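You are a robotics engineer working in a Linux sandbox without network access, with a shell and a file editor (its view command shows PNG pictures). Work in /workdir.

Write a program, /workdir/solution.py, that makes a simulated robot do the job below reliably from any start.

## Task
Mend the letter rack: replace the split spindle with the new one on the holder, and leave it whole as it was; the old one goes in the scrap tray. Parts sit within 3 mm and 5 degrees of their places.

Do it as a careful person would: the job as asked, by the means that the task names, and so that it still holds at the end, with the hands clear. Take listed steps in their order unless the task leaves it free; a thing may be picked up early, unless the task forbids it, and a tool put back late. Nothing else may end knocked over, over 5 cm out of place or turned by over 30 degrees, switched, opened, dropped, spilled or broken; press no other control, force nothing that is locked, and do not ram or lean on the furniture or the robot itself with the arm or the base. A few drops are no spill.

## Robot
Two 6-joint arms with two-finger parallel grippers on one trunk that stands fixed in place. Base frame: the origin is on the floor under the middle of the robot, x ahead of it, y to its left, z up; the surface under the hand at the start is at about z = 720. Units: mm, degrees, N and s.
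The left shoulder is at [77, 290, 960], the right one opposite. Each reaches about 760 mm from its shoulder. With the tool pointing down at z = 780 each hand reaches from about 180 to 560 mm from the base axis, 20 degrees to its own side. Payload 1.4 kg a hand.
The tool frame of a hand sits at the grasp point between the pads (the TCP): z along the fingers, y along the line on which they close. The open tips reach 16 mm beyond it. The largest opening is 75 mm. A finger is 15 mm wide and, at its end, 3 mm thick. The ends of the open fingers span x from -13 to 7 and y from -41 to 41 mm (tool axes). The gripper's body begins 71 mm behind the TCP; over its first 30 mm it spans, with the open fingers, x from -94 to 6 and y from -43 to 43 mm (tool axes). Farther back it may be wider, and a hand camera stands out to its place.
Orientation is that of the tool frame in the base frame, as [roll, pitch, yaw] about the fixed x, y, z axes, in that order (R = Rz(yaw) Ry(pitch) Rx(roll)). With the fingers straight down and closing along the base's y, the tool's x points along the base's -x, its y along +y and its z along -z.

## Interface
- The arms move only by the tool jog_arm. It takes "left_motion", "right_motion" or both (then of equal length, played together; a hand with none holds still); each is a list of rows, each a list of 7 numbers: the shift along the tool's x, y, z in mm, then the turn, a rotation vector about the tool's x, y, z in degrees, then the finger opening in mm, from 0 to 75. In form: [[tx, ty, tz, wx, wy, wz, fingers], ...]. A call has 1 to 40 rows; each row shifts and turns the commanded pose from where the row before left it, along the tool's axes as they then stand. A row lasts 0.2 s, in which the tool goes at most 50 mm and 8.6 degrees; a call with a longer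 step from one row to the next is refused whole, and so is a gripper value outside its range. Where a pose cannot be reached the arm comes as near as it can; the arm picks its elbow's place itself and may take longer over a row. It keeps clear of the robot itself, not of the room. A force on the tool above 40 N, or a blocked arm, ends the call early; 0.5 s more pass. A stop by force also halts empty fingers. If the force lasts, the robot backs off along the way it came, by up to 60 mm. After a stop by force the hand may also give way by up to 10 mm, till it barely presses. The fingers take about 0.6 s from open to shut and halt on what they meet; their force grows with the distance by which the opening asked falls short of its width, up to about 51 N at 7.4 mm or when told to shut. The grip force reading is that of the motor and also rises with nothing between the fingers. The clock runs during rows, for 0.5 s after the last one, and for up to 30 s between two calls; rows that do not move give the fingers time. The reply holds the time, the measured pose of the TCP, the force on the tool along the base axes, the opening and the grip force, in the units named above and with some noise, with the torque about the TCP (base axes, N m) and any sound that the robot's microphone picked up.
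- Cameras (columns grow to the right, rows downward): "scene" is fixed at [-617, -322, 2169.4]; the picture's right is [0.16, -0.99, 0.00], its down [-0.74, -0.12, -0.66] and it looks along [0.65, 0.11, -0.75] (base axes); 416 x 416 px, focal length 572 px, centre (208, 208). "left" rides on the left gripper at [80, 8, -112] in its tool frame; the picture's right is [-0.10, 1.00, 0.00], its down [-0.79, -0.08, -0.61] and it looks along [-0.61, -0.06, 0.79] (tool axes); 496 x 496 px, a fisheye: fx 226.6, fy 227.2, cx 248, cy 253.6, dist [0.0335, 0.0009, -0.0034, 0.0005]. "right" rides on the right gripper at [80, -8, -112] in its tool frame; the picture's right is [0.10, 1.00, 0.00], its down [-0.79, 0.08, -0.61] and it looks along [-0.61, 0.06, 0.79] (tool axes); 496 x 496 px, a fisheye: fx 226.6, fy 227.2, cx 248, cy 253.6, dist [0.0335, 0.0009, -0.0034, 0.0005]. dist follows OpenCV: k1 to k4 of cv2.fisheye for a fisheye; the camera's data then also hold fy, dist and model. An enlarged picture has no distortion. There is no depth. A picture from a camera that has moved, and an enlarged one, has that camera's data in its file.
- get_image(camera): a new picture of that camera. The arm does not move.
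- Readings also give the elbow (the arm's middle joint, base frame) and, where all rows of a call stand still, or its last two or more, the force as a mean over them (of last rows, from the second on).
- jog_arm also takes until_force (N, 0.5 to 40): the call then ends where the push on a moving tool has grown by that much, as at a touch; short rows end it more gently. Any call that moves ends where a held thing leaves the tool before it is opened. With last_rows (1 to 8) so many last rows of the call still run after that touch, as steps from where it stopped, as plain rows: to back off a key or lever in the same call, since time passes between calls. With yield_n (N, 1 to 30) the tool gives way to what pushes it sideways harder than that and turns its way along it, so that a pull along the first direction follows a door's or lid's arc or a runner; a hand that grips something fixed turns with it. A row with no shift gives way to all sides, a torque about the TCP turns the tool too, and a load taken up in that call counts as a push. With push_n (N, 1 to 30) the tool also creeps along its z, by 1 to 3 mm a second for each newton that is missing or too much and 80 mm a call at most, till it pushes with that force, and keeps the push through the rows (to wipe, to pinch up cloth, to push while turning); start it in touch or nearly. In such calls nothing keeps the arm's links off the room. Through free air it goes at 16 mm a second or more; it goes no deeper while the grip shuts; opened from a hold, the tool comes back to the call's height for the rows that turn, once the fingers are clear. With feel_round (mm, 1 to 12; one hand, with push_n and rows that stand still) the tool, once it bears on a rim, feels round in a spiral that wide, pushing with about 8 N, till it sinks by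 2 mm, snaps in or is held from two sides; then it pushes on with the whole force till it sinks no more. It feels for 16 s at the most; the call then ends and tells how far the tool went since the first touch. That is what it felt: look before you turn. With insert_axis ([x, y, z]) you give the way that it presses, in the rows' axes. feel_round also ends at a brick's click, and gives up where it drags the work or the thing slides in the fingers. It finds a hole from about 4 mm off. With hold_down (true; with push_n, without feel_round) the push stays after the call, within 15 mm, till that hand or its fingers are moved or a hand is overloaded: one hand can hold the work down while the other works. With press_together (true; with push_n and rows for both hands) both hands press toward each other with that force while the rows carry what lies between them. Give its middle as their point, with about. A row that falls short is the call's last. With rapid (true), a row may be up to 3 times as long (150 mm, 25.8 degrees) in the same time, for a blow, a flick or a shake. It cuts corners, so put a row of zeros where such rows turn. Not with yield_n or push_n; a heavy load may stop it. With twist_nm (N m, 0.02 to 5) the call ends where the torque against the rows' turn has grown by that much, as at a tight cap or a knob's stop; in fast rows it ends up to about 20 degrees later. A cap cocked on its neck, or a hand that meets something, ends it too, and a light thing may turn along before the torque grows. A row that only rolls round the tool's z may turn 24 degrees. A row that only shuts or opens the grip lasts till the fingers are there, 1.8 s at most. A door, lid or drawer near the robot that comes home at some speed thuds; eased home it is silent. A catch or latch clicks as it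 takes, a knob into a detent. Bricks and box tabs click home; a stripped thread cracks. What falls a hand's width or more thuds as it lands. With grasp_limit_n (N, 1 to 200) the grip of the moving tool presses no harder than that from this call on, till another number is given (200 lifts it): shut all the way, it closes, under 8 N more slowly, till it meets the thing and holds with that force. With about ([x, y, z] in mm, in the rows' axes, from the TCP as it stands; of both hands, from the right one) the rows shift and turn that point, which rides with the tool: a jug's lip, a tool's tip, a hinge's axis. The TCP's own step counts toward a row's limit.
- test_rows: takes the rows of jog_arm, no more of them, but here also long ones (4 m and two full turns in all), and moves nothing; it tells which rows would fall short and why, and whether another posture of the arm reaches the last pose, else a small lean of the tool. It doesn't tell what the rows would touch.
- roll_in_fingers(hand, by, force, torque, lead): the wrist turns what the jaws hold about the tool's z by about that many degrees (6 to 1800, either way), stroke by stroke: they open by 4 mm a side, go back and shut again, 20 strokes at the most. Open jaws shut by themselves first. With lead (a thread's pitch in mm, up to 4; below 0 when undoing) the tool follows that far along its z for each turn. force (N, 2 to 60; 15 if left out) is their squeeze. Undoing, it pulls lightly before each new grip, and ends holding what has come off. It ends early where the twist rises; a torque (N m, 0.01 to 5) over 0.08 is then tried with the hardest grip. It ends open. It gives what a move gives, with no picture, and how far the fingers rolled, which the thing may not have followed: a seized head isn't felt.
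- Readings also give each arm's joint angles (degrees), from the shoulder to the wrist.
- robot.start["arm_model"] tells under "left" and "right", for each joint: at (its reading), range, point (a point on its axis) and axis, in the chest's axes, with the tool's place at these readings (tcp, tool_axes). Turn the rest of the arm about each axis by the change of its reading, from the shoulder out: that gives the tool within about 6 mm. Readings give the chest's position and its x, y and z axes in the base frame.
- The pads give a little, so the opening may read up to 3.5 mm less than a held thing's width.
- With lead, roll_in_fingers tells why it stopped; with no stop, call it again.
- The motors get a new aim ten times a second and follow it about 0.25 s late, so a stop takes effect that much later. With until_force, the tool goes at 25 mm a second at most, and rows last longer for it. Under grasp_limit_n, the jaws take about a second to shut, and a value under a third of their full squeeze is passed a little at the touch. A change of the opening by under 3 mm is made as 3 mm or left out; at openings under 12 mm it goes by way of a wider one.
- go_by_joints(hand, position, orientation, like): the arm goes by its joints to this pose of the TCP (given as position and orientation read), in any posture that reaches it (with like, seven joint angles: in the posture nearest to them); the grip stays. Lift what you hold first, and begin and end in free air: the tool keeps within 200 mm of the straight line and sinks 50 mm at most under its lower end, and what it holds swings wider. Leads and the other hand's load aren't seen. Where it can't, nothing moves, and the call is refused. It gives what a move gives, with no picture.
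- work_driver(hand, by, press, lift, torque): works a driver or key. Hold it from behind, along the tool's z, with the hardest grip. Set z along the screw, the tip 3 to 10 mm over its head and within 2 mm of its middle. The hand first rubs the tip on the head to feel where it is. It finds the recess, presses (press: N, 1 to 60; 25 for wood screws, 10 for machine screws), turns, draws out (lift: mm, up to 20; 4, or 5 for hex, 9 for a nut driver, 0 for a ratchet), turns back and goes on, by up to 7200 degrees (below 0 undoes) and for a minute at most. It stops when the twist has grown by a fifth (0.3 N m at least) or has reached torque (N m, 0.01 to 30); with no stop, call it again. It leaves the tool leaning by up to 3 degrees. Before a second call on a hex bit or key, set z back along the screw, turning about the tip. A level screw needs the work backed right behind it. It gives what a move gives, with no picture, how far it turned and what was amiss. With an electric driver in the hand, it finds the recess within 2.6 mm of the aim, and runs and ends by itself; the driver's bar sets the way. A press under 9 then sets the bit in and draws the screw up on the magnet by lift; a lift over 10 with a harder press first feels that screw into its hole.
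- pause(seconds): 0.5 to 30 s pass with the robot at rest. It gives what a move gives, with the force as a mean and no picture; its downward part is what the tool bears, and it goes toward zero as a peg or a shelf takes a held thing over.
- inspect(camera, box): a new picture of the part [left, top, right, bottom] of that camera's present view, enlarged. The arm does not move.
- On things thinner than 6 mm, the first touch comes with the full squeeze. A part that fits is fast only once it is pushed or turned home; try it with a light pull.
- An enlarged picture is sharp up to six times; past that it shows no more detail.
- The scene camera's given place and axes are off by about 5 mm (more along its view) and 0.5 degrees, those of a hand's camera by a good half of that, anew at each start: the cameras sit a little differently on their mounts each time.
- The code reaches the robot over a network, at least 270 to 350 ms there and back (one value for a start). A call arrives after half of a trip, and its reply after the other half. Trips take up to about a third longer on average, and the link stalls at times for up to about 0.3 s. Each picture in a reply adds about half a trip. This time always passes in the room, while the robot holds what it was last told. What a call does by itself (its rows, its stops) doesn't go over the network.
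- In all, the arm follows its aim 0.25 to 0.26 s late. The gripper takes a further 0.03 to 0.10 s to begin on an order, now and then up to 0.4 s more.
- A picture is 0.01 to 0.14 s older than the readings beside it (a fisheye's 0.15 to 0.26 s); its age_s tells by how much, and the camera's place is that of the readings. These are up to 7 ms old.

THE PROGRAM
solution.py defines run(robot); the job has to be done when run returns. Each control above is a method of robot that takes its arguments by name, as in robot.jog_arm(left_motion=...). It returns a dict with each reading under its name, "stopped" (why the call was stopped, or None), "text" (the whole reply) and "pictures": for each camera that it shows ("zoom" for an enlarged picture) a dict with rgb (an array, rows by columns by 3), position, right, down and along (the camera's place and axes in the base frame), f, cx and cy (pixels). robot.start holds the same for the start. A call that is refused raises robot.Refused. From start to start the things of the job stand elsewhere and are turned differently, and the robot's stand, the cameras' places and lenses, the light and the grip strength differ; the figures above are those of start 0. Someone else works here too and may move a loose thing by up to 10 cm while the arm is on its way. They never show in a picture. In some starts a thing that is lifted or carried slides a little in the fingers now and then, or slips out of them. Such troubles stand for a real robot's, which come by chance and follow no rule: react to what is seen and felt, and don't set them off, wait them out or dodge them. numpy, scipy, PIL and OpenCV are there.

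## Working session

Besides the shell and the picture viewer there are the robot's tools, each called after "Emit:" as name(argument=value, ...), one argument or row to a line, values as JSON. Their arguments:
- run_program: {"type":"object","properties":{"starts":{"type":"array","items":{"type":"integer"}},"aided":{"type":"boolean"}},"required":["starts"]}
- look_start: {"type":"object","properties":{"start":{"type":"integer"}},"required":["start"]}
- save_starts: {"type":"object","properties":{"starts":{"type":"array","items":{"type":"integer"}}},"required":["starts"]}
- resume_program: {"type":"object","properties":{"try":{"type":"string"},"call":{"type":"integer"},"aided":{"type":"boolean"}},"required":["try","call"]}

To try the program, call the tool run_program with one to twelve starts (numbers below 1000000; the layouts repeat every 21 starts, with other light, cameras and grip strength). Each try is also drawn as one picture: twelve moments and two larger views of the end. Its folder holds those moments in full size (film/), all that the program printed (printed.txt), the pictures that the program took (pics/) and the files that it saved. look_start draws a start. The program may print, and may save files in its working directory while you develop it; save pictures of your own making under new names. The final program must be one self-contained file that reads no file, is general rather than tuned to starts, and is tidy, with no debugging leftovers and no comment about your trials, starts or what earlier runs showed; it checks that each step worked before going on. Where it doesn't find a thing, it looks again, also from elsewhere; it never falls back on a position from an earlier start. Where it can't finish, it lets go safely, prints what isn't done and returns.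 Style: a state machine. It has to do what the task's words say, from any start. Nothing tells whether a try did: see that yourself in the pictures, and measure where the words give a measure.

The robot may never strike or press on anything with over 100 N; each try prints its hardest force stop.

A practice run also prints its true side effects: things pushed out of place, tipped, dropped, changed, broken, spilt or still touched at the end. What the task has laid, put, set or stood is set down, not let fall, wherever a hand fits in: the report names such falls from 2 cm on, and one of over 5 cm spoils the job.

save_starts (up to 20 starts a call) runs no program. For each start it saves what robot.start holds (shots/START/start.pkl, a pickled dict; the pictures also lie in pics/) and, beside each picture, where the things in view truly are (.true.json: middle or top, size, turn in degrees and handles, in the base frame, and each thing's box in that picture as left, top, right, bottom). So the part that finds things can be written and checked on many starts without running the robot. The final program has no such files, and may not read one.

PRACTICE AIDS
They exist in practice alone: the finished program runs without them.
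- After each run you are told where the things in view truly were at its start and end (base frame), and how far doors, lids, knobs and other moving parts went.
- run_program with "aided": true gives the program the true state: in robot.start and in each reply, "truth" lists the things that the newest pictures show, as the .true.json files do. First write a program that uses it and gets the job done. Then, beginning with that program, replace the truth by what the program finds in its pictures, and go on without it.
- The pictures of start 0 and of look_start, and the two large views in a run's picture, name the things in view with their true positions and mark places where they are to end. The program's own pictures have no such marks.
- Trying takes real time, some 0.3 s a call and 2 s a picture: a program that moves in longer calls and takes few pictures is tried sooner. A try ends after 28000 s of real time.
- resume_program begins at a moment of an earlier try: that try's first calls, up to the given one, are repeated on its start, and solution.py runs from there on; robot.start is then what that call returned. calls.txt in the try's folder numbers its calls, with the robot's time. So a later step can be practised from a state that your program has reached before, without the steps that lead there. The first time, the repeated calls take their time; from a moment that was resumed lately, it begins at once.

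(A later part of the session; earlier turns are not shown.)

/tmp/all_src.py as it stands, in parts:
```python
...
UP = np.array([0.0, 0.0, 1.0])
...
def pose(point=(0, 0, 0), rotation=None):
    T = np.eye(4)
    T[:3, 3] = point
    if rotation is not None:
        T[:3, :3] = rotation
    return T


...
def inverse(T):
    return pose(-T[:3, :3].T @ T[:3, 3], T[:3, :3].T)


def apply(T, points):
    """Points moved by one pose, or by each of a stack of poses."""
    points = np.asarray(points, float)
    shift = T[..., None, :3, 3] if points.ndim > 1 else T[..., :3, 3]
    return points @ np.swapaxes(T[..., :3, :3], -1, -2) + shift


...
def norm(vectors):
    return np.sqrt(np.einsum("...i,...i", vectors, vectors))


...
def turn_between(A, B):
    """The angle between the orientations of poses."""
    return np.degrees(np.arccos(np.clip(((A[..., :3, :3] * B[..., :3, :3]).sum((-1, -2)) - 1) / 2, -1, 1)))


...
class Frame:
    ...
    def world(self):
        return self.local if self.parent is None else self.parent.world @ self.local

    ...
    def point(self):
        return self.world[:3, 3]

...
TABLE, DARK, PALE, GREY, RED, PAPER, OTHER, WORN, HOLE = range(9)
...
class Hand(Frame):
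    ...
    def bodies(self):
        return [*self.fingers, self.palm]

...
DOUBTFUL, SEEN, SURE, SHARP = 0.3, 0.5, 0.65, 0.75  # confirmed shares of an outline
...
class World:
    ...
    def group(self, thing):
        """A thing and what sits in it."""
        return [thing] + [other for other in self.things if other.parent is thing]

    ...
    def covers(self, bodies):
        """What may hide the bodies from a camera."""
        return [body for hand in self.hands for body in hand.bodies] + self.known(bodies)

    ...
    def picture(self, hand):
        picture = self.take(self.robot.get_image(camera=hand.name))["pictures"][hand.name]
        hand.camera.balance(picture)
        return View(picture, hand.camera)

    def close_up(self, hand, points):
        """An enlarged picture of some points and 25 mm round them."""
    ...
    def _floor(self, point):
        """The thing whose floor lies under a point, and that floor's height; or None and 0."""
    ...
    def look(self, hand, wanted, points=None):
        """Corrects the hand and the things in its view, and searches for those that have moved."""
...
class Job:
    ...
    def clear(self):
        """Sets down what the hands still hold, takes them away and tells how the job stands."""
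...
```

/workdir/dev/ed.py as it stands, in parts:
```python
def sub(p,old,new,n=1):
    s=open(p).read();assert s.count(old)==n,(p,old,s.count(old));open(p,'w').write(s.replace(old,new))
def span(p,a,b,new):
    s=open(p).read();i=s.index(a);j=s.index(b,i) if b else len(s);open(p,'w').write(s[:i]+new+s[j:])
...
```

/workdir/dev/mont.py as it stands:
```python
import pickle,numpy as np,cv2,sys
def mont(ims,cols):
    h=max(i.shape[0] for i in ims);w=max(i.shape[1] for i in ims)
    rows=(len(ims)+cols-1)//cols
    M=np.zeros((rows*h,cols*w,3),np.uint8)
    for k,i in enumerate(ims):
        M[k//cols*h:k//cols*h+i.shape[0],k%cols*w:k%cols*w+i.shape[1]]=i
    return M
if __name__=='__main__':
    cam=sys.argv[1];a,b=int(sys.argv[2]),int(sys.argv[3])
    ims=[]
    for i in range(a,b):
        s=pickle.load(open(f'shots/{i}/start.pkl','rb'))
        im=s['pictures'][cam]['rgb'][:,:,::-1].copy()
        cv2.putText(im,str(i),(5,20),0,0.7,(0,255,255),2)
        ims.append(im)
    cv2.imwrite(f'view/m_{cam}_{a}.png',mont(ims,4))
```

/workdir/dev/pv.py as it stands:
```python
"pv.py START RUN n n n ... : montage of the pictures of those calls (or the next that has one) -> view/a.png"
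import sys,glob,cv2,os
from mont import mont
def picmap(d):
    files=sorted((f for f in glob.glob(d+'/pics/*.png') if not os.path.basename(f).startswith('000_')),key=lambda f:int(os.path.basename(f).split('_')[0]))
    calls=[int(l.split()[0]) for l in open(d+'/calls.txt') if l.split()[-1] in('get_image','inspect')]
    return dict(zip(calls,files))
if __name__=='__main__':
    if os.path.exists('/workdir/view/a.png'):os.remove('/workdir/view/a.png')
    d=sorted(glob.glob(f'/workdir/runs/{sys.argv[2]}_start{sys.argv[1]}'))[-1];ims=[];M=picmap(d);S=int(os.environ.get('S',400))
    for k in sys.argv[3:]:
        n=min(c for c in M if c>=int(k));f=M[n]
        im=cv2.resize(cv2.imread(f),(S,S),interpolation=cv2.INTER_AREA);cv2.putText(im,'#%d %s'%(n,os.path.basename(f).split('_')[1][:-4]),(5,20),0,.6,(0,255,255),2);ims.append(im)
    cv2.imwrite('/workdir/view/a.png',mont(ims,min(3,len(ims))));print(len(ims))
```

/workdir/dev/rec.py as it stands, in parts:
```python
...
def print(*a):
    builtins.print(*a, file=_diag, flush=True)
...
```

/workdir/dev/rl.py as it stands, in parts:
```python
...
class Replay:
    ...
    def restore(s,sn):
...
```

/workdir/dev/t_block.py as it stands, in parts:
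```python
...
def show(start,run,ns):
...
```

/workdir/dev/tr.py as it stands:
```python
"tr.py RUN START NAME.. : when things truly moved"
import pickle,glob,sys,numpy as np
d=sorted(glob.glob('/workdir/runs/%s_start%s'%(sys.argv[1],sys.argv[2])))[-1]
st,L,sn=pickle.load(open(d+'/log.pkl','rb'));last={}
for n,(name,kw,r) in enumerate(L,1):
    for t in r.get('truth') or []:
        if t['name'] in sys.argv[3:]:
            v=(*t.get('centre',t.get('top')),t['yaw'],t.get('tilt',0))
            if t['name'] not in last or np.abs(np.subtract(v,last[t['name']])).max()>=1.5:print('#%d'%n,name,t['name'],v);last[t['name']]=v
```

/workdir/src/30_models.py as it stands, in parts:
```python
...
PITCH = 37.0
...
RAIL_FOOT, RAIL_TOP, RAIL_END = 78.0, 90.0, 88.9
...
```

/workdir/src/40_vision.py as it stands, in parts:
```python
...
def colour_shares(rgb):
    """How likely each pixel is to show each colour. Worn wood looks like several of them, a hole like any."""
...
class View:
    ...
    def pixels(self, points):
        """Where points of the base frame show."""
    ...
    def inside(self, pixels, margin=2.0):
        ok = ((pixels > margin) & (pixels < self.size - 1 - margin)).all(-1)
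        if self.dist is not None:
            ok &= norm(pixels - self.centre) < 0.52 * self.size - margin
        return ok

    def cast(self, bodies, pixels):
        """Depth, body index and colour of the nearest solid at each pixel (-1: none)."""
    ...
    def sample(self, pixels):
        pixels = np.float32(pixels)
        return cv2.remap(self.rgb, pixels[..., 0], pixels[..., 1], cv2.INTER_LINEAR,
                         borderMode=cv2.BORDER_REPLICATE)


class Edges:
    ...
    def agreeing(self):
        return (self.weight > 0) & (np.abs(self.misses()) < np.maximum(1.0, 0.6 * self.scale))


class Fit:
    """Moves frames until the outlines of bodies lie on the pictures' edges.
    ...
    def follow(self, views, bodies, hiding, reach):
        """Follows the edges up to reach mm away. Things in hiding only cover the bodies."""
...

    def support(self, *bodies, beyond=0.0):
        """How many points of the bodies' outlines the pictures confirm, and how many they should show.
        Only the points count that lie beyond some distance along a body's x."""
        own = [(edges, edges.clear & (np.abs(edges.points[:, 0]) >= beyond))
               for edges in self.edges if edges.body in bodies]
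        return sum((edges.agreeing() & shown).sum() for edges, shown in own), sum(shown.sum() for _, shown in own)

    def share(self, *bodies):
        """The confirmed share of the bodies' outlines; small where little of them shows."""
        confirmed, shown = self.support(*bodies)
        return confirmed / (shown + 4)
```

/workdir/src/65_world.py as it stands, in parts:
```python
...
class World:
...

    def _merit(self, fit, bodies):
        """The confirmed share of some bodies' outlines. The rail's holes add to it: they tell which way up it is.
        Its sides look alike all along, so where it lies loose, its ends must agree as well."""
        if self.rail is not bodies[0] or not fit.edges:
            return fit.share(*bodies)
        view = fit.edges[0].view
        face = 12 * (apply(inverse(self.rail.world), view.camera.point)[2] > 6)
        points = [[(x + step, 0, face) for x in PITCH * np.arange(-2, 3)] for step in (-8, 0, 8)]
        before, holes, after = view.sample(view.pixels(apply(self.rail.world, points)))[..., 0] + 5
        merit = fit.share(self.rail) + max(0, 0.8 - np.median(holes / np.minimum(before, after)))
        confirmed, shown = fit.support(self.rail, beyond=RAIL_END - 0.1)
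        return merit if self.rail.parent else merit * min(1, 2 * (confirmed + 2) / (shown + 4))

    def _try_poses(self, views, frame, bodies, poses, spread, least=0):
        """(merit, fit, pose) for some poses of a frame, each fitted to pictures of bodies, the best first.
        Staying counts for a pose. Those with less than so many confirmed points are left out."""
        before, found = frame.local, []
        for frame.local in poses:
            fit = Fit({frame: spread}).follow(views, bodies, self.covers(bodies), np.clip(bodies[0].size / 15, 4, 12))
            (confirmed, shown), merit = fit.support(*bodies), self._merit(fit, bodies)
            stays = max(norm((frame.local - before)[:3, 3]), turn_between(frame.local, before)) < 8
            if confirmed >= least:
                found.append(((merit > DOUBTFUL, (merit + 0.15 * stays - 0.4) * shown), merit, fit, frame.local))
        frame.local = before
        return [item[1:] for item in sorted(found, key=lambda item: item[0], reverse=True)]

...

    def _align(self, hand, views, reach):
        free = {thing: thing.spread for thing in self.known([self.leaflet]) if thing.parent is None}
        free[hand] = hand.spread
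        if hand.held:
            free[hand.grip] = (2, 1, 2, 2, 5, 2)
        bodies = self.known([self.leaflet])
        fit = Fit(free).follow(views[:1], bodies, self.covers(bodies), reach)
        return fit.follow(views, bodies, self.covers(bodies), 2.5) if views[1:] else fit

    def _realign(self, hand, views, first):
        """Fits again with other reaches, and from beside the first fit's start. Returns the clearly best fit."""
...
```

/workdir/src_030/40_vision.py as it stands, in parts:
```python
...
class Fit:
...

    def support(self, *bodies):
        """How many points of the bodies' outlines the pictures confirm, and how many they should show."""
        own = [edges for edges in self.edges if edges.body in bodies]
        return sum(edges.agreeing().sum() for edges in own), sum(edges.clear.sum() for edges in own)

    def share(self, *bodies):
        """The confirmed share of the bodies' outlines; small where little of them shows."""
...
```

```bash
cd /workdir; cat src/90_job.py; cat dev/t_shift.py; cat dev/rl.py
```

```text
# ----------------------------------------------------------------------------
# The job, as a state machine
# ----------------------------------------------------------------------------

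State = enum.Enum("State", "SURVEY SEEK PULL_FINIAL LIFT_RAIL PARK SCRAP FIT_SPINDLE FIT_RAIL FIT_FINIAL CHECK CLEAR")

MOST_STEPS = 60
MOST_FAILURES = 6
MOST_FINDS = 8
REGRASP_AFTER = 2  # failures after which a held part is set down and taken anew
SNUG, SEATED = 2.5, 4.5  # how high a part may stand in its seat, before and after a light push
NUDGES = [(0, 0), (0, 0), (0, 1.5), (0, -1.5), (1.5, 0), (-1.5, 0)]

# Points from above which to look: round the rack, in its frame, and all over the table.
ROUND_ABOUT = [(0, -130, 0), (0, 30, 0), (-160, -40, 0), (160, -40, 0), (0, 170, 0)]
ALL_OVER = flat_poses(grid((300, 550), (-300, 0, 300)), [0], TABLE_Z)[:, :3, 3]


class Job:
    def __init__(self, robot):
        self.world = World(robot)
        self.planner = Planner(self.world)
        self.motion = Motion(self.world, self.planner)
        self.fast = set(self.world.finials)
        self.checked, self.failures = False, 0

    def run(self):
        for _ in range(MOST_STEPS):
            state, part = self.due()
            if state is State.CLEAR or self.failures > MOST_FAILURES:
                break
            print(state.name, part.name if part else "")
            trouble = self.attempt(getattr(self, state.name.lower()), part)
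            if trouble:
                self.failures += (not isinstance(trouble, Moved)) + 2 * (state in (State.SURVEY, State.SEEK))
                self.attempt(self.back_off)
            elif state not in (State.SURVEY, State.SEEK, State.PARK):
                self.failures = 0
            self.planner.doubt = 0.5 * self.failures
        self.clear()

    def attempt(self, step, *arguments):
        """Runs a step. Returns what went wrong, if anything did."""
        try:
            step(*arguments)
        except (Trouble, self.world.robot.Refused) as trouble:
            print("  trouble:", trouble)
            return trouble
        return None

    def undone(self):
        """The states that the parts' places still call for, in their order, each with its part."""
        world, rack = self.world, self.world.rack
        out = [spindle for spindle in (world.new, *world.sound) if spindle.parent is not rack]
        on = [finial for finial in world.finials if finial.parent is rack]
        steps = [(State.PULL_FINIAL, finial) for finial in on if out]
        if out and world.rail.parent is rack:
            steps += [(State.LIFT_RAIL, world.rail)]
        if world.split.parent is not world.tray:
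            steps += [(State.SCRAP, world.split)]
        steps += [(State.FIT_SPINDLE, spindle) for spindle in out]
        if out or world.rail.parent is not rack:
            steps += [(State.FIT_RAIL, world.rail)]
        steps += [(State.FIT_FINIAL, finial) for finial in sorted(world.finials, key=lambda finial: not finial.hand)
                  if out or finial not in self.fast.intersection(on)]
        return steps + [(State.CHECK, None)] * (not self.checked)

    def due(self):
        """The next state, and the part that it deals with."""
        world = self.world
        steps = [(state, part) for state, part in self.undone() if part is None or part in world.things]
        state, part = steps[0] if steps else (State.CLEAR, None)
        if world.lost:
            state, part = State.SEEK, world.lost[0]
        if not world.mapped:
            state, part = State.SURVEY, None
        for hand in world.hands:
            if hand.held and (hand.held is not part or self.failures == REGRASP_AFTER):
                return State.PARK, hand.held
        return state, part

    # The states

    def survey(self, _):
        """Looks from one place after another till the things are found. The job can go on without a leaflet."""
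        world = self.world
        first = not any(hand.calibrated for hand in world.hands)
        for count, lookout in enumerate(LOOKOUTS):
            for hand in world.hands:
                self.motion.travel(hand, hand.lookout(*lookout))
                self.motion.fingers(hand, 0)
            world.survey()
            if count >= first and world.mapped:
                return
        world.things = [thing for thing in world.things if thing.known or thing is not world.leaflet]
        if not world.mapped:
            raise Trouble("not found: " + ", ".join(thing.name for thing in world.unmapped))

    def seek(self, part):
        """Looks for a lost part where it was last, round the rack and all over. Each find is looked at again
        from above; it counts when it is in a seat or the tray, or when two looks agree on it."""
        world, finds = self.world, []
        points = [part.middle, *apply(world.rack.world, ROUND_ABOUT), *ALL_OVER]
        while points and len(finds) < MOST_FINDS:
            for hand, point in self.vantages([points.pop(0)]):
                world.look(hand, [])
                if world.recover(hand, part, around(point, 300)):
                    if part.parent or any(norm(part.middle - find) < 15 for find in finds):
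                        return
                    finds.append(part.middle)
                    points.insert(0, part.middle)
                    part.lose()
        if part is world.split:
            world.things.remove(part)
        raise Trouble(f"the {part.name} is not to be found")

    def pull_finial(self, finial):
        """One hand holds the rack down while the other pulls ever harder, till the finial comes off."""
        world, motion = self.world, self.motion
        plan = self.planner.pull(finial)
        if plan is None:
            raise Trouble("the hands cannot both reach the rack")
        hand, grasp, place, hold = plan
        helper = world.other(hand)
        motion.go_home(hand)
        self.approach(helper, world.rack, hold, 0, 12)
        if abs(motion.lower(helper, helper, world.rack.world @ hold)) > 7:
            raise Trouble("the fingertips missed the rail")
        holding = Push(helper, fingertip(helper.world), -1)
        self.approach(hand, finial, grasp, finial.opening(grasp), 22)
        self.fast.discard(finial)
        self.grip(hand, finial, grasp)
        seat, pulling, heard = finial.world, Push(hand, PADS, 1), len(world.sounds)
        for force in np.arange(5, min(pulling.most + 2, holding.most / leverage(place) + 4), 2):
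            motion.press({holding: leverage(place) * force + 2, pulling: force})
            if world.sounds[heard:] or finial.point[2] > seat[2, 3] + 10:
                break
        motion.ease(hand)
        if not world.sounds[heard:] and finial.point[2] < seat[2, 3] + 7:
            raise Trouble("the finial does not come off")
        self.draw_out(hand, seat, finial.depth + 8)
        motion.ease(helper)
        motion.straight(helper, raised(helper.world, 12))
        self.confirm(hand, [], apply(finial.world, finial.cloud))

    def lift_rail(self, rail):
        self.fetch(rail, self.planner.parking)

    def park(self, part):
        planned = self.planner.stopover(part.hand)
        if planned is None:
            raise Trouble(f"there is no place to set the {part.name} down")
        if not -OVERSHOOT < self.deliver(part, None, planned)[0] < 15:
            self.world.table.strike(part.middle)
            raise Trouble(f"the {part.name} does not come to rest on the table")
        self.release(part, None)

    def scrap(self, split):
        world = self.world
        hand = self.fetch(split, self.planner.destination)
        if not -OVERSHOOT < self.bring(split)[0] < 10:
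            raise Trouble("the split spindle does not come to rest in the tray")
        self.let_go(hand).lose()
        self.motion.straight(hand, hover(hand.world))
        self.confirm(hand, [world.tray])
        world.recover(hand, split, around(world.tray.point))
        if split.parent is not world.tray:
            raise Trouble("the split spindle is not to be seen in the tray")

    def fit_spindle(self, spindle):
        self.insert(spindle)
        self.release(spindle, self.world.rack)

    def fit_rail(self, rail):
        self.insert(rail)
        self.release(rail, self.world.rack)

    def fit_finial(self, finial):
        """Sets a finial on its post, and presses ever harder till it clicks."""
        heard = len(self.world.sounds)
        hand = self.insert(finial)
        pressing, resting = Push(hand, PADS, -1), finial.world
        for force in np.arange(7, pressing.most + 2.5, 2.5):
            self.motion.press({pressing: force})
            if any("snap" in sound or "click" in sound for sound in self.world.sounds[heard:]):
                self.fast.add(finial)
                self.release(finial, self.world.rack)
                return
        self.motion.ease(hand)
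        self.draw_out(hand, resting, finial.depth + 6)
        raise Trouble("the finial does not click on")

    def check(self, _):
        """Finds the split spindle anew, and looks at the rack from one place after another till each of its
        parts has been seen in its seat."""
        world, rack = self.world, self.world.rack
        if world.split in world.things:
            world.split.lose()
            self.seek(world.split)
        unseen = world.group(rack)[1:]
        for hand, _ in self.vantages(apply(rack.world, ROUND_ABOUT)):
            fit = world.look(hand, [rack], apply(rack.world, rack.cloud))
            unseen = [part for part in unseen if fit.share(part) < SEEN]
            if not unseen:
                self.checked = True
                return
        for part in unseen:
            part.lose()
        raise Trouble("not seen in its seat: " + ", ".join(part.name for part in unseen))

    def clear(self):
        """Sets down what the hands still hold, takes them away and tells how the job stands."""
        for hand in self.world.hands:
            if hand.held:
                self.attempt(self.park, hand.held)
            if hand.held:
                self.attempt(self.abandon, hand)
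        for hand in self.world.hands:
            self.attempt(self.motion.go_home, hand)
        left = [state.name + (f" ({part.name})" if part else "") for state, part in self.undone()]
        print("Not done: " + ", ".join(left) if left else "The letter rack is mended.")

    # Their steps

    def back_off(self):
        """Stops pushing, and lets go of what has not come out of its seat."""
        for hand in sorted(self.world.hands, key=lambda hand: not hand.held):
            self.motion.ease(hand)
            if hand.held and hand.held.origin:
                (host, seat), hand.held.origin = hand.held.origin, None
                if hand.held.point[2] < seat[2, 3] + (host.point[2] if host else 0) + 10:
                    self.let_go(hand).sit(host, seat)

    def abandon(self, hand):
        """Lowers the held part where it is till it rests on something, and leaves it there."""
        self.motion.lower(hand, hand, raised(hand.world, TABLE_Z - hand.point[2]))
        self.let_go(hand)

    def vantages(self, points):
        """Brings a camera over one point after another, and yields the hand that carries it with the point."""
        for point in points:
            hand, lookout = self.planner.overlook(point) or (None, None)
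            if hand:
                self.motion.go_home(self.world.other(hand))
                self.motion.travel(hand, lookout)
                self.motion.fingers(hand, 0)
                yield hand, point

    def confirm(self, hand, things, points=None):
        """Looks, and makes sure that the things are where they are taken to be."""
        fit = self.world.look(hand, things, points)
        for thing in things:
            if max(fit.share(thing), fit.share(*self.world.group(thing.root))) < DOUBTFUL:
                thing.root.known = thing is hand.held
                raise Trouble(f"the {thing.name} is not to be seen where it was")
            if thing is not thing.root and fit.support(thing)[1] > 30 and fit.share(thing) < 0.1:
                thing.lose()
                raise Trouble(f"the {thing.name} is not to be seen in its seat")

    def approach(self, hand, thing, local, opening, height):
        """Brings an empty hand to some height above a pose on a thing, looking on the way."""
        planned = thing.world @ local
        self.motion.travel(hand, hover(planned))
        self.motion.fingers(hand, opening)
        self.confirm(hand, [thing])
        if effort(planned, thing.world @ local) > 0.7:
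            raise Moved(f"the {thing.root.name} has moved")
        self.motion.straight(hand, raised(thing.world @ local, height))
        self.confirm(hand, [thing], apply(thing.world @ local, [PADS]))
        if effort(planned, thing.world @ local) > 0.7:
            raise Moved(f"the {thing.root.name} has moved")
        self.motion.settle(hand, hand, thing.world @ local, level=False)

    def grip(self, hand, part, grasp):
        self.motion.straight(hand, raised(part.world @ grasp, 2))
        self.motion.settle(hand, hand, part.world @ grasp)
        opening = hand.opening
        self.motion.fingers(hand, 0)
        if not max(LEAST_GAP, part.width(grasp) - 11) < hand.gap < part.width(grasp) + 2.5:
            self.motion.fingers(hand, opening)
            part.lose()
            raise Trouble(f"the fingers missed the {part.name}")
        part.origin = part.parent, part.local
        hand.hold(part)

    def draw_out(self, hand, start, height):
        self.motion.lift(hand, start, height)
        hand.held.origin = None

    def fetch(self, part, places_for):
        """Takes a part, unless a hand holds it already, so that it can be brought to one of its places."""
        if part.hand:
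            return part.hand
        plan = self.planner.transfer(part, places_for(part))
        if plan is None:
            raise Trouble(f"no hand can take the {part.name}")
        hand, grasp = plan
        self.motion.go_home(self.world.other(hand))
        self.approach(hand, part, grasp, part.opening(grasp), 22)
        host, start = part.parent, part.world
        self.grip(hand, part, grasp)
        self.draw_out(hand, start, part.depth + 6 if host else 6)
        self.confirm(hand, [host] if host else [], apply(part.world, part.cloud))
        return hand

    def bring(self, part):
        """Delivers the held part to its destination, or parks it to be taken in another way."""
        places = self.planner.destination(part)
        planned = self.planner.set_down(part.hand, places)
        if planned is None:
            self.park(part)
            raise Trouble(f"the {part.name} cannot be brought to its place as it is held")
        return self.deliver(part, places.host, planned)

    def deliver(self, part, host, planned):
        """Brings the held part down on a place in a host or on the table. Returns its height, and the place."""
        hand, motion = part.hand, self.motion
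        goal = planned @ hand.grasp
        place = Frame(planned)
        place.ride_on(host)
        things = [part, host] if host else []
        motion.travel(hand, hover(goal, hand.load))
        self.confirm(hand, things)
        if effort(goal, place.world @ hand.grasp) > 0.7:
            raise Moved(f"the {part.name} or its place has moved")
        motion.straight(hand, raised(place.world, part.depth + 12) @ hand.grasp)
        self.confirm(hand, things, apply(part.world, part.cloud))
        motion.settle(hand, part, place.world, level=False)
        return motion.lower(hand, part, place.world), place

    def insert(self, part):
        """Brings a part into its seat. If it catches, lifts it, looks again and tries a little to the side."""
        world, motion = self.world, self.motion
        hand = self.fetch(part, self.planner.destination)
        height, place = self.bring(part)
        for nudge in NUDGES:
            if height > SNUG:
                motion.press({Push(hand, PADS, -1): 4})
                motion.ease(hand)
                height = motion.lower(hand, part, place.world)
            if abs(height) <= SEATED:
                return hand
            motion.lift(hand, place.world, max(height, 0) + 5)
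            self.confirm(hand, [part, world.rack], apply(part.world, part.cloud))
            goal = shifted(place.world, world.rack.world[:3, :2] @ nudge * (1 + self.planner.doubt))
            motion.settle(hand, part, goal, level=False)
            height = motion.lower(hand, part, goal)
        raise Trouble(f"the {part.name} stops {height:.0f} mm from its seat")

    def let_go(self, hand):
        self.motion.ease(hand)
        opening, part = hand.held.opening(hand.grasp), hand.let_go()
        self.motion.fingers(hand, opening)
        return part

    def release(self, part, host):
        """Lets go of a part that rests in its seat or on the table, and sees that it stays there."""
        hand, part.spread, part.fallen = part.hand, FLAT, False
        self.let_go(hand).sit(host, self.world.seats[part] if host else part.settled(part.world))
        if not host:
            self.motion.straight(hand, hand.world @ pose([0, 0, -15]))
        self.motion.straight(hand, raised(hand.world, 35 if host else 25))
        self.confirm(hand, [part], apply(part.world, part.cloud))


def run(robot):
    Job(robot).run()


"loose rail: the estimate is shifted along the rail before a look; does the look bring it back?"
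from rl import *
part=int(sys.argv[1]);rng=np.random.default_rng(part);tot=bad=0
tries=[(r,s) for r,ss in (('030',[68,74,76,*range(82,90)]),('028',range(60,70)),('027',range(46,58))) for s in ss][part::2]
for run,st in tries:
    R=Replay(st,run);W=R.W;state=None;out='%s/%d'%(run,st);seen=0
    for i,sn in enumerate(R.snaps[:-1]):
        if sn['kind'].isupper():state=sn['kind']
        if sn['kind']!='look' or state!='FIT_RAIL':continue
        h,wanted,pts=R.restore(sn)
        if W.rail not in wanted or W.rail.parent or pts is None or seen:continue
        seen=1;f=W.look(h,wanted,pts);ref=inverse(h.world)@W.rail.world;out+=' merit %.2f'%W._merit(f,[W.rail])
        for d in [rng.choice([-37,37]),rng.choice([-74,74,-18,18]),rng.uniform(-100,100)]:
            R.restore(sn);W.rail.local=W.rail.local@pose([d,rng.normal(0,2),0]);f=W.look(h,wanted,pts)
            e=(inverse(ref)@inverse(h.world)@W.rail.world)[:3,3];tot+=1;b=norm(e)>3;bad+=b
            out+=' | %d: %.1f'%(d,norm(e))+(' BAD share %.2f merit %.2f'%(f.share(W.rail),W._merit(f,[W.rail])))*int(b)
    print(out,flush=True)
print(tot,bad)
from lib import *
from pv import picmap
import types
def rundir(start,run='*'): return sorted(glob.glob(f'/workdir/runs/{run}_start{start}'))[-1]
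class Replay:
    "serves logged pictures; a close-up that was not taken is cut from the last wide picture"
    def __init__(s,start,run='*'):
        d=rundir(start,run);s.start,s.L,s.snaps=pickle.load(open(d+'/log.pkl','rb'));s.M=picmap(d);s.n=0;s.Refused=KeyError;s.wide={};s.fake=0;s.views=[]
        s.W=World(s)
        for h in s.W.hands:
            if hasattr(h.camera,'balance'):
                for n in [k for k in range(1,len(s.L)+1) if s.L[k-1][0]=='get_image' and s.L[k-1][1]['camera']==h.name][:4]:h.camera.balance(s.reply(n)['pictures'][h.name])
    def reply(s,n):
        r=dict(s.L[n-1][2]);r['pictures']={c:{**p,'rgb':cv2.imread(s.M[n])[:,:,::-1].copy()} for c,p in r['pictures'].items()};return r
    def get_image(s,camera):
        n=next(k for k in range(s.n+1,len(s.L)+1) if s.L[k-1][0]=='get_image' and s.L[k-1][1]['camera']==camera)
        s.wide[camera]=n;return s.reply(n)
    def inspect(s,camera,box):
        n=s.wide[camera];best=None
        for k in range(n+1,len(s.L)+1):
            if s.L[k-1][0] not in('get_image','inspect'):break
            if s.L[k-1][0]=='inspect' and s.L[k-1][1]['camera']==camera:
                e=np.abs(np.array(s.L[k-1][1]['box'])-box).max()
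                if e<0.2*(box[2]-box[0]) and (not best or e<best[0]):best=(e,k)
        if best:return s.reply(best[1])
        s.fake+=1;r=s.reply(n);p=r['pictures'][camera];fr=Frame(picture_pose(p));fr.gains=1;v=View(p,fr);N=496
        c=v.rays(np.array([[(box[0]+box[2])/2,(box[1]+box[3])/2]],float))[0];R=turn_onto(v.camera.world[:3,2],c)@v.camera.world[:3,:3]
        f=N/2/np.tan((box[2]-box[0])/2/p['f']);g=grid(range(N),range(N))[:,::-1]
        px=v.pixels(v.camera.point+np.c_[(g-N/2+.5)/f,np.ones(len(g))]@R.T*100).reshape(N,N,2).astype(np.float32)
        z=dict(position=p['position'],right=p['right'],down=p['down'],along=p['along'],f=f,cx=N/2,cy=N/2)
        # same axes as the wide picture, shifted centre
        A=v.camera.world[:3,:3];cc=A.T@c;cc=cc[:2]/cc[2];f2=f*(A.T@c)[2]**1.5;z.update(f=f2,cx=N/2-cc[0]*f2,cy=N/2-cc[1]*f2)
        px=v.pixels(v.camera.point+np.c_[(g+.5-[z['cx'],z['cy']])/f2,np.ones(len(g))]@A.T*100).reshape(N,N,2).astype(np.float32)
        z['rgb']=cv2.remap(p['rgb'],px[...,0],px[...,1],cv2.INTER_CUBIC);r['pictures']={'zoom':z};return r
    def restore(s,sn):
        W=s.W;s.n=sn['n'];frames=W.things+[h.grip for h in W.hands]
        for h,d in zip(W.hands,sn['hands']):
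            h.errors,h.mount.local,h.grip.local,h.calibrated,h.command,h.opening=[d[k] for k in('errors','mount','grip','calibrated','command','opening')];h.held=None
            k=next((k for k in range(s.n,0,-1) if h.name+'_position' in s.L[k-1][2]),0);h.take(s.L[k-1][2] if k else s.start)
        for k in range(1,s.n+1):
            if s.L[k-1][0]=='get_image':s.wide[s.L[k-1][1]['camera']]=k
        for t,(p,l,k) in zip(W.things,sn['things']):
            t.parent=None if p is None else frames[p];t.local=l;t.known=k;t.hand=None
            if p is not None and p>=len(W.things):t.hand=W.hands[p-len(W.things)];t.hand.held=t
        for t,sp in zip(W.things,sn.get('spreads',[])):t.spread=sp
        W.table.bare=np.unpackbits(sn['bare'])[:W.table.bare.size].reshape(W.table.bare.shape)
        de=lambda a:(W.things if a[0]=='thing' else W.hands)[a[1]] if isinstance(a,tuple) and isinstance(a[0],str) else [de(b) for b in a] if isinstance(a,list) else a
        return [de(a) for a in sn['args']]
    def at(s,n,kind=None):
        "restores the last snapshot taken before call n"
        return s.restore([x for x in s.snaps if x['n']<n and (not kind or x['kind']==kind)][-1])
    def last_view(s,hand):
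        return View(s.reply(s.wide[hand.name])['pictures'][hand.name],hand.camera)
def shares(W,f): return ' '.join('%s %d/%d'%(t.name[:3],*f.support(t)) for t in W.things if f.support(t)[1]>3)
```

```bash
cd /workdir/dev; cat ed.py; cat > /tmp/ed1.py <<'EOF'
from ed import *
span(W,'    def _merit(self, fit, bodies):','    def _try_poses(','''    def _merit(self, fit, bodies):
        """The confirmed share of some bodies' outlines. The rail's holes add to it: they tell which way up it is."""
        if self.rail is not bodies[0] or not fit.edges:
            return fit.share(*bodies)
        view = fit.edges[0].view
        face = 12 * (apply(inverse(self.rail.world), view.camera.point)[2] > 6)
        points = [[(x + step, 0, face) for x in PITCH * np.arange(-2, 3)] for step in (-8, 0, 8)]
        before, holes, after = view.sample(view.pixels(apply(self.rail.world, points)))[..., 0] + 5
        return fit.share(self.rail) + max(0, 0.8 - np.median(holes / np.minimum(before, after)))

''')
EOF
python3 /tmp/ed1.py 2>&1 | tail -3; grep -n "_merit" -A12 ../src/65_world.py | head -40; diff ../src_030/65_world.py ../src/65_world.py | head -150
```

```text
def sub(p,old,new,n=1):
    s=open(p).read();assert s.count(old)==n,(p,old,s.count(old));open(p,'w').write(s.replace(old,new))
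def span(p,a,b,new):
    s=open(p).read();i=s.index(a);j=s.index(b,i) if b else len(s);open(p,'w').write(s[:i]+new+s[j:])
G,SO,K,M,V,SE,H,W,P,MO,J=['/workdir/src/'+f+'.py' for f in '10_geom 20_solids 25_kinematics 30_models 40_vision 45_search 60_hand 65_world 70_plan 80_motion 90_job'.split()]
  File "/tmp/ed1.py", line 1, in <module>
    from ed import *
ModuleNotFoundError: No module named 'ed'
133:    def _merit(self, fit, bodies):
134-        """The confirmed share of some bodies' outlines. The rail's holes add to it: they tell which way up it is.
135-        Its sides look alike all along, so where it lies loose, its ends must agree as well."""
136-        if self.rail is not bodies[0] or not fit.edges:
137-            return fit.share(*bodies)
138-        view = fit.edges[0].view
139-        face = 12 * (apply(inverse(self.rail.world), view.camera.point)[2] > 6)
140-        points = [[(x + step, 0, face) for x in PITCH * np.arange(-2, 3)] for step in (-8, 0, 8)]
141-        before, holes, after = view.sample(view.pixels(apply(self.rail.world, points)))[..., 0] + 5
142-        merit = fit.share(self.rail) + max(0, 0.8 - np.median(holes / np.minimum(before, after)))
143-        confirmed, shown = fit.support(self.rail, beyond=RAIL_END - 0.1)
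144-        return merit if self.rail.parent else merit * min(1, 2 * (confirmed + 2) / (shown + 4))
145-
--
152:            (confirmed, shown), merit = fit.support(*bodies), self._merit(fit, bodies)
153-            stays = max(norm((frame.local - before)[:3, 3]), turn_between(frame.local, before)) < 8
154-            if confirmed >= least:
155-                found.append(((merit > DOUBTFUL, (merit + 0.15 * stays - 0.4) * shown), merit, fit, frame.local))
156-        frame.local = before
157-        return [item[1:] for item in sorted(found, key=lambda item: item[0], reverse=True)]
158-
159-    def _floor(self, point):
160-        """The thing whose floor lies under a point, and that floor's height; or None and 0."""
161-        for host in (self.tray, self.rack, self.holder):
162-            low, high = host.solids[0].cloud.min(0), host.solids[0].cloud.max(0)
163-            local = apply(inverse(host.world), point)
164-            if host.known and ((low < local) & (local < high))[:2].all():
--
213:            found += [(self._merit(fit, [part]) + favour, favour > 0, part.local)] if fit else []
214-            if found and found[0][0] > SURE + favour:
215-                break
216-        part.known = part.fallen = bool(found)
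217-        if found:
218-            _, level, part.local = max(found, key=lambda item: item[0])
219-            resting, part.spread = self._on_floor(view, part, part.local), ASKEW
220-            if level and abs(resting[2, 3] - part.point[2]) < 7:
221-                part.local, part.spread = resting, FLAT
222-            for host, seat in self._free_seats(part):
223-                if lean(part.world) < 6 and norm(part.point - apply(host.world, seat[:3, 3])) < 6:
224-                    part.sit(host, seat)
6c6
< DOUBTFUL, SEEN, SURE = 0.3, 0.5, 0.65
---
> DOUBTFUL, SEEN, SURE, SHARP = 0.3, 0.5, 0.65, 0.75  # confirmed shares of an outline
134c134,135
<         """The confirmed share of some bodies' outlines. The rail's holes add to it: they tell which way up it is."""
---
>         """The confirmed share of some bodies' outlines. The rail's holes add to it: they tell which way up it is.
>         Its sides look alike all along, so where it lies loose, its ends must agree as well."""
141c142,144
<         return fit.share(self.rail) + max(0, 0.8 - np.median(holes / np.minimum(before, after)))
---
>         merit = fit.share(self.rail) + max(0, 0.8 - np.median(holes / np.minimum(before, after)))
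>         confirmed, shown = fit.support(self.rail, beyond=RAIL_END - 0.1)
>         return merit if self.rail.parent else merit * min(1, 2 * (confirmed + 2) / (shown + 4))
143,144c146,147
<     def _try_poses(self, view, frame, bodies, poses, spread, least=0):
<         """(merit, fit, pose) for some poses of a frame, each fitted to a picture of bodies, the best first.
---
>     def _try_poses(self, views, frame, bodies, poses, spread, least=0):
>         """(merit, fit, pose) for some poses of a frame, each fitted to pictures of bodies, the best first.
148c151
<             fit = Fit({frame: spread}).follow([view], bodies, self.covers(bodies), np.clip(bodies[0].size / 15, 4, 12))
---
>             fit = Fit({frame: spread}).follow(views, bodies, self.covers(bodies), np.clip(bodies[0].size / 15, 4, 12))
185c188
<         tried = self._try_poses(view, thing, group, [*guesses, *poses], spread)
---
>         tried = self._try_poses([view], thing, group, [*guesses, *poses], spread)
189,190c192,193
<             close = self.close_up(hand, apply(poses[0], thing.cloud))
<             for merit, fit, T in self._try_poses(close, thing, group, poses[near][:10], spread, 20)[:1]:
---
>             views = [self.close_up(hand, apply(poses[0], thing.cloud))] + [view] * (thing is self.rail)
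>             for merit, fit, T in self._try_poses(views, thing, group, poses[near][:10], spread, 20)[:1]:
227c230
<         """Tries which way a held part has slid or swung between the pads."""
---
>         """Tries which way a held part has slid between the pads, and whether a swing explains it clearly better."""
230,232c233,237
<         poses = [pose(PADS) @ change @ pose(-np.array(PADS)) @ hand.grip.local for change in slides + swings]
<         for merit, _, T in self._try_poses(view, hand.grip, [hand.held], poses, (4, 1, 4, 2, 8, 2), 30)[:1]:
<             if merit > max(SEEN, so_far + 0.2):
---
>         pads, start = pose(PADS), hand.grip.local
>         for changes in (slides, swings):
>             poses = [pads @ change @ inverse(pads) @ start for change in changes]
>             merit, fit, T = self._try_poses([view], hand.grip, [hand.held], poses, (4, 1, 4, 2, 8, 2))[0]
>             if merit > max(SEEN, so_far + 0.2) and fit.support(hand.held)[1] > 40:
233a239
>             so_far = max(so_far, merit)
265a272,283
>     def _realign(self, hand, views, first):
>         """Fits again with other reaches, and from beside the first fit's start. Returns the clearly best fit."""
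>         best, most = first, 1.03 * first.weight()
>         for reach, x, y in ((4, 0, 0), (16, 0, 0), (4, 5, 0), (4, -5, 0), (4, 0, 5), (4, 0, -5)):
>             first.undo()
>             hand.displace(self.rack.world[:3, :2] @ (x, y))
>             fit = self._align(hand, views, reach)
>             if fit.weight() > most:
>                 best, most = fit, fit.weight()
>         best.redo()
>         return best
> 
273c291
<                 if fit.support(*self.group(thing))[1] > shown and fit.share(*self.group(thing)) < share]
---
>                 if fit.support(*self.group(thing))[1] > shown and self._merit(fit, self.group(thing)) < share]
280,286c298,300
<         for reach in (4, 16):
<             if set(self._doubtful(fit, wanted, views[1:])) & set(wanted):
<                 confirmed = fit.support(*self.things)[0]
<                 fit.undo()
<                 other = self._align(hand, views, reach)
<                 fit = other if other.support(*self.things)[0] > confirmed else fit
<                 fit.redo()
---
>         vague = views[1:] and self.rack in wanted and fit.share(self.rack) < SHARP
>         if vague or set(self._doubtful(fit, wanted, views[1:])) & set(wanted):
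>             fit = self._realign(hand, views, fit)
```

```bash
cd /workdir/dev; cp -r ../src ../src_030b; cat > e_1.py <<'EOF'
from ed import *
span(W,'    def _merit(self, fit, bodies):','    def _floor(self, point):','''    def _merit(self, fit, bodies):
        """The confirmed share of some bodies' outlines. The rail's holes add to it: they tell which way up it is."""
        if self.rail is not bodies[0] or not fit.edges:
            return fit.share(*bodies)
        view = fit.edges[0].view
        face = 12 * (apply(inverse(self.rail.world), view.camera.point)[2] > 6)
        points = [[(x + step, 0, face) for x in PITCH * np.arange(-2, 3)] for step in (-8, 0, 8)]
        before, holes, after = view.sample(view.pixels(apply(self.rail.world, points)))[..., 0] + 5
        return fit.share(self.rail) + max(0, 0.8 - np.median(holes / np.minimum(before, after)))

    def _try_poses(self, view, frame, bodies, poses, spread, least=0):
        """(merit, fit, pose) for some poses of a frame, each fitted to a picture of bodies, the best first.
        Staying counts for a pose. Those with less than so many confirmed points are left out."""
        before, found = frame.local, []
        for frame.local in poses:
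            fit = Fit({frame: spread}).follow([view], bodies, self.covers(bodies), np.clip(bodies[0].size / 15, 4, 12))
            (confirmed, shown), merit = fit.support(*bodies), self._merit(fit, bodies)
            stays = max(norm((frame.local - before)[:3, 3]), turn_between(frame.local, before)) < 8
            if confirmed >= least:
                found.append(((merit > DOUBTFUL, (merit + 0.15 * stays - 0.4) * shown), merit, fit, frame.local))
        frame.local = before
        return [item[1:] for item in sorted(found, key=lambda item: item[0], reverse=True)]

''')
sub(W,"tried = self._try_poses([view], thing,","tried = self._try_poses(view, thing,")
sub(W,'''            views = [self.close_up(hand, apply(poses[0], thing.cloud))] + [view] * (thing is self.rail)
            for merit, fit, T in self._try_poses(views, thing,''','''            close = self.close_up(hand, apply(poses[0], thing.cloud))
            for merit, fit, T in self._try_poses(close, thing,''')
sub(W,"self._try_poses([view], hand.grip,","self._try_poses(view, hand.grip,")
sub(W,"self._merit(fit, self.group(thing)) < share]","fit.share(*self.group(thing)) < share]")
sub(W,'''    def _align(self, hand, views, reach):
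''','''    def _slide_rail(self, view):
        """A loose rail's sides look alike all along. Slides it along itself if it then covers clearly more
        dark wood and less table top. Returns whether it did."""
        rail, steps = self.rail, np.arange(-300, 301)
        if rail.parent or not rail.known:
            return False
        pixels = view.pixels(rail.middle + 5 * UP + np.outer(steps, rail.world[:3, 0]))
        shown = view.inside(pixels) & (view.cast(self.covers([rail]), pixels)[1] < 0)
        shares = colour_shares(view.sample(pixels[None]))[0]
        covered = np.convolve(shown * (shares[:, DARK] - shares[:, TABLE]), np.ones(int(2 * RAIL_END)), "same")
        best = (covered - 0.1 * np.abs(steps)).argmax()
        if covered[best] < max(covered[steps == 0][0] + 8, 50):
            return False
        rail.local = rail.local @ pose([steps[best], 0, 0])
        return True

    def _align(self, hand, views, reach):
''')
sub(W,'''        fit = Fit(free).follow(views[:1], bodies, self.covers(bodies), reach)
''','''        fit = Fit(free).follow(views[:1], bodies, self.covers(bodies), reach)
        if self._slide_rail(views[0]):
            fit = Fit(free).follow(views[:1], bodies, self.covers(bodies), 8)
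''')
span(V,'    def support(self, *bodies, beyond=0.0):','    def share(self, *bodies):','''    def support(self, *bodies):
        """How many points of the bodies' outlines the pictures confirm, and how many they should show."""
        own = [edges for edges in self.edges if edges.body in bodies]
        return sum((edges.agreeing() & edges.clear).sum() for edges in own), sum(edges.clear.sum() for edges in own)

''')
EOF
python3 e_1.py; rm e_1.py; cat lib.py; (timeout 560 python3 t_shift.py 0 > /tmp/sh0.txt 2>&1 & timeout 560 python3 t_shift.py 1 > /tmp/sh1.txt 2>&1; wait); cat /tmp/sh0.txt /tmp/sh1.txt
```

```text
import glob,pickle,json,sys,os
_src=''.join(open(f).read() for f in sorted(glob.glob('/workdir/'+os.environ.get('SRC','src')+'/*.py')))
open('/tmp/all_'+os.environ.get('SRC','src')+'.py','w').write(_src)
exec(compile(_src,'/tmp/all_'+os.environ.get('SRC','src')+'.py','exec'))
np.set_printoptions(precision=2,suppress=True,linewidth=170)
from mont import mont
def flat_pose(p,yaw):return pose(p,rot([0,0,yaw]))
def readpose(r,h): return pose(r[h+'_position'],Rotation.from_euler('xyz',r[h+'_orientation'],degrees=True).as_matrix())
def things(i):
    th={}
    for c in ['scene','left','right']:
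        for t in json.load(open(f'/workdir/shots/{i}/pics/000_{c}.true.json'))['things']:
            th[(t['name'],tuple(t.get('centre',t.get('top'))))]=t
    return list(th.values())
def start(i): return pickle.load(open(f'/workdir/shots/{i}/start.pkl','rb'))
def true_bodies(th):
    g=lambda n:[t for t in th if t['name']==n]
    t=g('split spindle')[0];fs=[np.array(f['centre']) for f in g('ball finial')]
    rack=Body('rack',rack_solids(),flat_pose([*t['centre'][:2],720],t['yaw']))
    B=[rack,Body('rail',rail_solids(),pose([0,0,RAIL_FOOT]),rack)]
    for x in (-1,0,1):B.append(Body('sp%d'%x,[Turned(SPINDLE,PALE if x else GREY)],pose([x*PITCH,0,SPINDLE_FOOT]),rack))
    for x in (-1,1):B.append(Body('fin%d'%x,[Turned(FINIAL,PALE)],pose([x*POST_X,0,FINIAL_FOOT]),rack))
    if g('holder'):
        t=g('holder')[0];h=Body('holder',holder_solids(),flat_pose([*t['centre'][:2],720],t['yaw']))
        B+=[h,Body('new',[Turned(SPINDLE,PALE)],pose([0,0,HOLDER_FOOT]),h)]
    if g('scrap tray'):
        t=g('scrap tray')[0];B.append(Body('tray',tray_solids(),flat_pose([*t['centre'][:2],720],t['yaw'])))
    if g('letter rack leaflet'):
        t=g('letter rack leaflet')[0];B.append(Body('leaflet',leaflet_solids(),flat_pose([*t['centre'][:2],720],t['yaw'])))
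    return {b.name:b for b in B}
def overlay(view,edges,z=1,found=True):
    im=cv2.resize(np.uint8(np.clip(view.rgb,0,255))[:,:,::-1],None,fx=z,fy=z,interpolation=cv2.INTER_CUBIC).copy()
    for e in edges:
        if e.view is not view:continue
        px=view.pixels(apply(e.body.world,e.points));ag=e.agreeing()
        for p,a,c,w in zip(px,ag,e.clear,e.weight):
            q=np.round((p+.5)*z-.5).astype(int)
            if 0<=q[0]<im.shape[1] and 0<=q[1]<im.shape[0]:
                im[q[1]:q[1]+(z>1)+1,q[0]:q[0]+(z>1)+1]=(0,255,0) if a else ((255,0,255) if c else (255,200,0))
    return im
030/68 merit 1.52 | 37: 0.1 | -18: 0.1 | -46: 0.1
030/76 merit 1.64 | 37: 0.0 | 18: 0.0 | 21: 0.0
030/83 merit 1.63 | -37: 0.0 | 18: 0.0 | -99: 0.0
030/85 merit 1.44 | 37: 0.0 | -74: 0.0 | 72: 0.0
030/87 merit 1.41 | -37: 0.0 | -74: 0.0 | -75: 0.0
030/89 merit 1.55 | 37: 0.0 | 74: 0.0 | 99: 0.0
028/61 merit 1.48 | 37: 0.1 | -18: 0.1 | -22: 0.1
028/63 merit 1.57 | -37: 0.0 | 74: 0.0 | -2: 0.1
028/65 merit 1.54 | 37: 0.1 | -18: 0.1 | -35: 0.1
028/67 merit 1.64 | -37: 0.1 | 18: 0.1 | -54: 0.1
028/69 merit 1.61 | -37: 0.0 | 18: 0.0 | -52: 0.0
027/47 merit 1.53 | 37: 0.1 | -74: 0.0 | -9: 0.1
027/49 merit 1.55 | 37: 0.1 | 74: 0.1 | -60: 0.1
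027/51 merit 1.53 | 37: 0.1 | -18: 0.0 | -60: 0.1
027/53 merit 1.58 | 37: 0.0 | -18: 0.0 | 85: 0.0
027/55 merit 1.10 | -37: 0.1 | 18: 0.1 | 89: 0.1
027/57 merit 1.44 | -37: 0.0 | -18: 0.0 | 57: 0.1
51 0
030/74 merit 1.44 | -37: 0.1 | -18: 0.1 | 90: 0.0
030/82 merit 1.64 | 37: 0.1 | 74: 0.1 | 65: 0.1
030/84 merit 1.58 | 37: 0.1 | 18: 0.1 | 7: 0.0
030/86 merit 1.68 | -37: 0.0 | 74: 0.0 | -73: 0.0
030/88 merit 1.58 | -37: 0.0 | 18: 0.0 | -43: 0.1
028/60 merit 1.63 | -37: 0.1 | -18: 0.1 | 8: 0.0
028/62 merit 1.60 | -37: 0.0 | -74: 0.0 | 24: 0.0
028/64 merit 1.58 | -37: 0.1 | -74: 0.1 | 5: 0.0
028/66 merit 1.46 | 37: 0.0 | 18: 0.0 | 18: 0.0
028/68 merit 1.54 | 37: 0.1 | -18: 0.1 | 50: 0.1
027/46 merit 1.61 | 37: 0.0 | 18: 0.0 | -61: 0.1
027/48 merit 1.60 | -37: 0.1 | 18: 0.1 | 72: 0.0
027/50 merit 1.68 | 37: 0.1 | -74: 0.1 | 29: 0.0
027/52 merit 1.50 | -37: 0.1 | -74: 0.0 | 27: 0.1
027/54 merit 1.59 | -37: 0.1 | 74: 0.0 | 78: 0.0
027/56 merit 1.46 | -37: 0.0 | -18: 0.0 | 83: 0.0
48 0
```

```bash
cd /workdir/dev; cat > t_slide.py <<'EOF'
"all looks with a loose rail: when does the slide trigger?"
from rl import *
part=int(sys.argv[1])
tries=[(r,int(d.split('start')[-1])) for r in ('030','029','028') for d in sorted(glob.glob(f'/workdir/runs/{r}_start*')) if os.path.isdir(d)][part::2]
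old=World._slide_rail;log=[]
def new(s,view):
    a=s.rail.point.copy();r=old(s,view)
    if r:log.append(round(norm(s.rail.point-a)))
    return r
World._slide_rail=new
for run,st in tries:
    R=Replay(st,run);W=R.W;state=None;out='%s/%d'%(run,st);n=0
    for i,sn in enumerate(R.snaps[:-1]):
        if sn['kind'].isupper():state=sn['kind']
        if sn['kind']!='look':continue
        h,wanted,pts=R.restore(sn)
        if W.rail.parent or not W.rail.known:continue
        view=W.picture(h);n+=1;log.clear()
        W._align(h,[view],8)
        if log:out+=' | #%d %s %s%s'%(sn['n'],state,log,' W'*(W.rail in wanted))
    print(out,n,flush=True)
EOF
(timeout 570 python3 t_slide.py 0 > /tmp/sh0.txt 2>&1 & timeout 570 python3 t_slide.py 1 > /tmp/sh1.txt 2>&1; wait); cat /tmp/sh0.txt /tmp/sh1.txt
```

```text
030/67 15
030/74 15
030/82 15
030/84 15
030/86 15
030/88 15
029/70 15
029/72 17
029/74 15
029/76 0
029/78 15
029/80 16
028/58 15
028/60 16
028/62 15
028/64 15
028/66 15
028/68 15
030/68 15
030/76 15
030/83 15
030/85 15
030/87 15
030/89 16
029/71 17
029/73 15
029/75 16
029/77 | #337 FIT_RAIL [73] W | #345 FIT_RAIL [38] W | #347 FIT_RAIL [37] W 21
029/79 20
029/81 15
028/59 17
028/61 15
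028/63 15
028/65 15
028/67 17
028/69 15
```

```bash
cd /workdir/dev; cat > t_67c.py <<'EOF'
from rl import *
R=Replay(67,'030');W=R.W
for sn in R.snaps:
    if 325<=sn['n']<=360 and sn['kind']=='look':
        h,wanted,pts=R.restore(sn);a=W.rail.world.copy();f=W.look(h,wanted,pts)
        print(sn['n'],[t.name for t in wanted],pts is not None,W.rail.parent is None,(inverse(a)@W.rail.world)[:3,3],shares(W,f))
EOF
python3 t_67c.py; python3 tr.py 030 67 "top rail" 2>&1 | tail -8
```

```text
329 ['new spindle'] True True [0. 0. 0.] rac 351/659 hol 18/19 new 65/69 fin 3/4 spi 145/177 spi 104/117
334 ['rail'] False True [-1.33  0.63  0.  ] rac 53/86 tra 81/117 new 15/22 rai 108/116 fin 15/16 spl 34/45 spi 16/26 spi 12/17
336 ['rail'] True True [-52.5   16.89  -0.  ] rac 18/74 hol 1/6 tra 69/94 new 11/20 rai 429/431 fin 3/9 spl 23/54 spi 15/25 spi 7/19
347 [] True False [-19.2    4.36   1.27] rac 90/154 tra 264/344 new 29/38 rai 208/341 fin 9/21 spl 63/95 spi 41/51 spi 15/36
351 ['rail', 'rack'] False False [-1.96 -2.62 -6.44] rac 116/154 hol 49/54 rai 51/102 fin 10/10
353 ['rail', 'rack'] True False [ 1.22 -2.15 -2.28] rac 165/284 hol 47/49 rai 85/184 fin 16/18
#360 jog_arm top rail (405.0, -88.0, 829.0, -48.0, 0)
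#362 jog_arm top rail (407.0, -89.0, 828.0, -48.0, 1)
#364 jog_arm top rail (407.0, -89.0, 825.0, -48.0, 1)
#368 jog_arm top rail (401.0, -82.0, 812.0, -48.0, 2)
#369 jog_arm top rail (401.0, -82.0, 810.0, -48.0, 3)
#370 jog_arm top rail (401.0, -83.0, 808.0, -48.0, 2)
#372 jog_arm top rail (406.0, -88.0, 805.0, -48.0, 1)
#375 jog_arm top rail (409.0, -91.0, 804.0, -48.0, 1)
```

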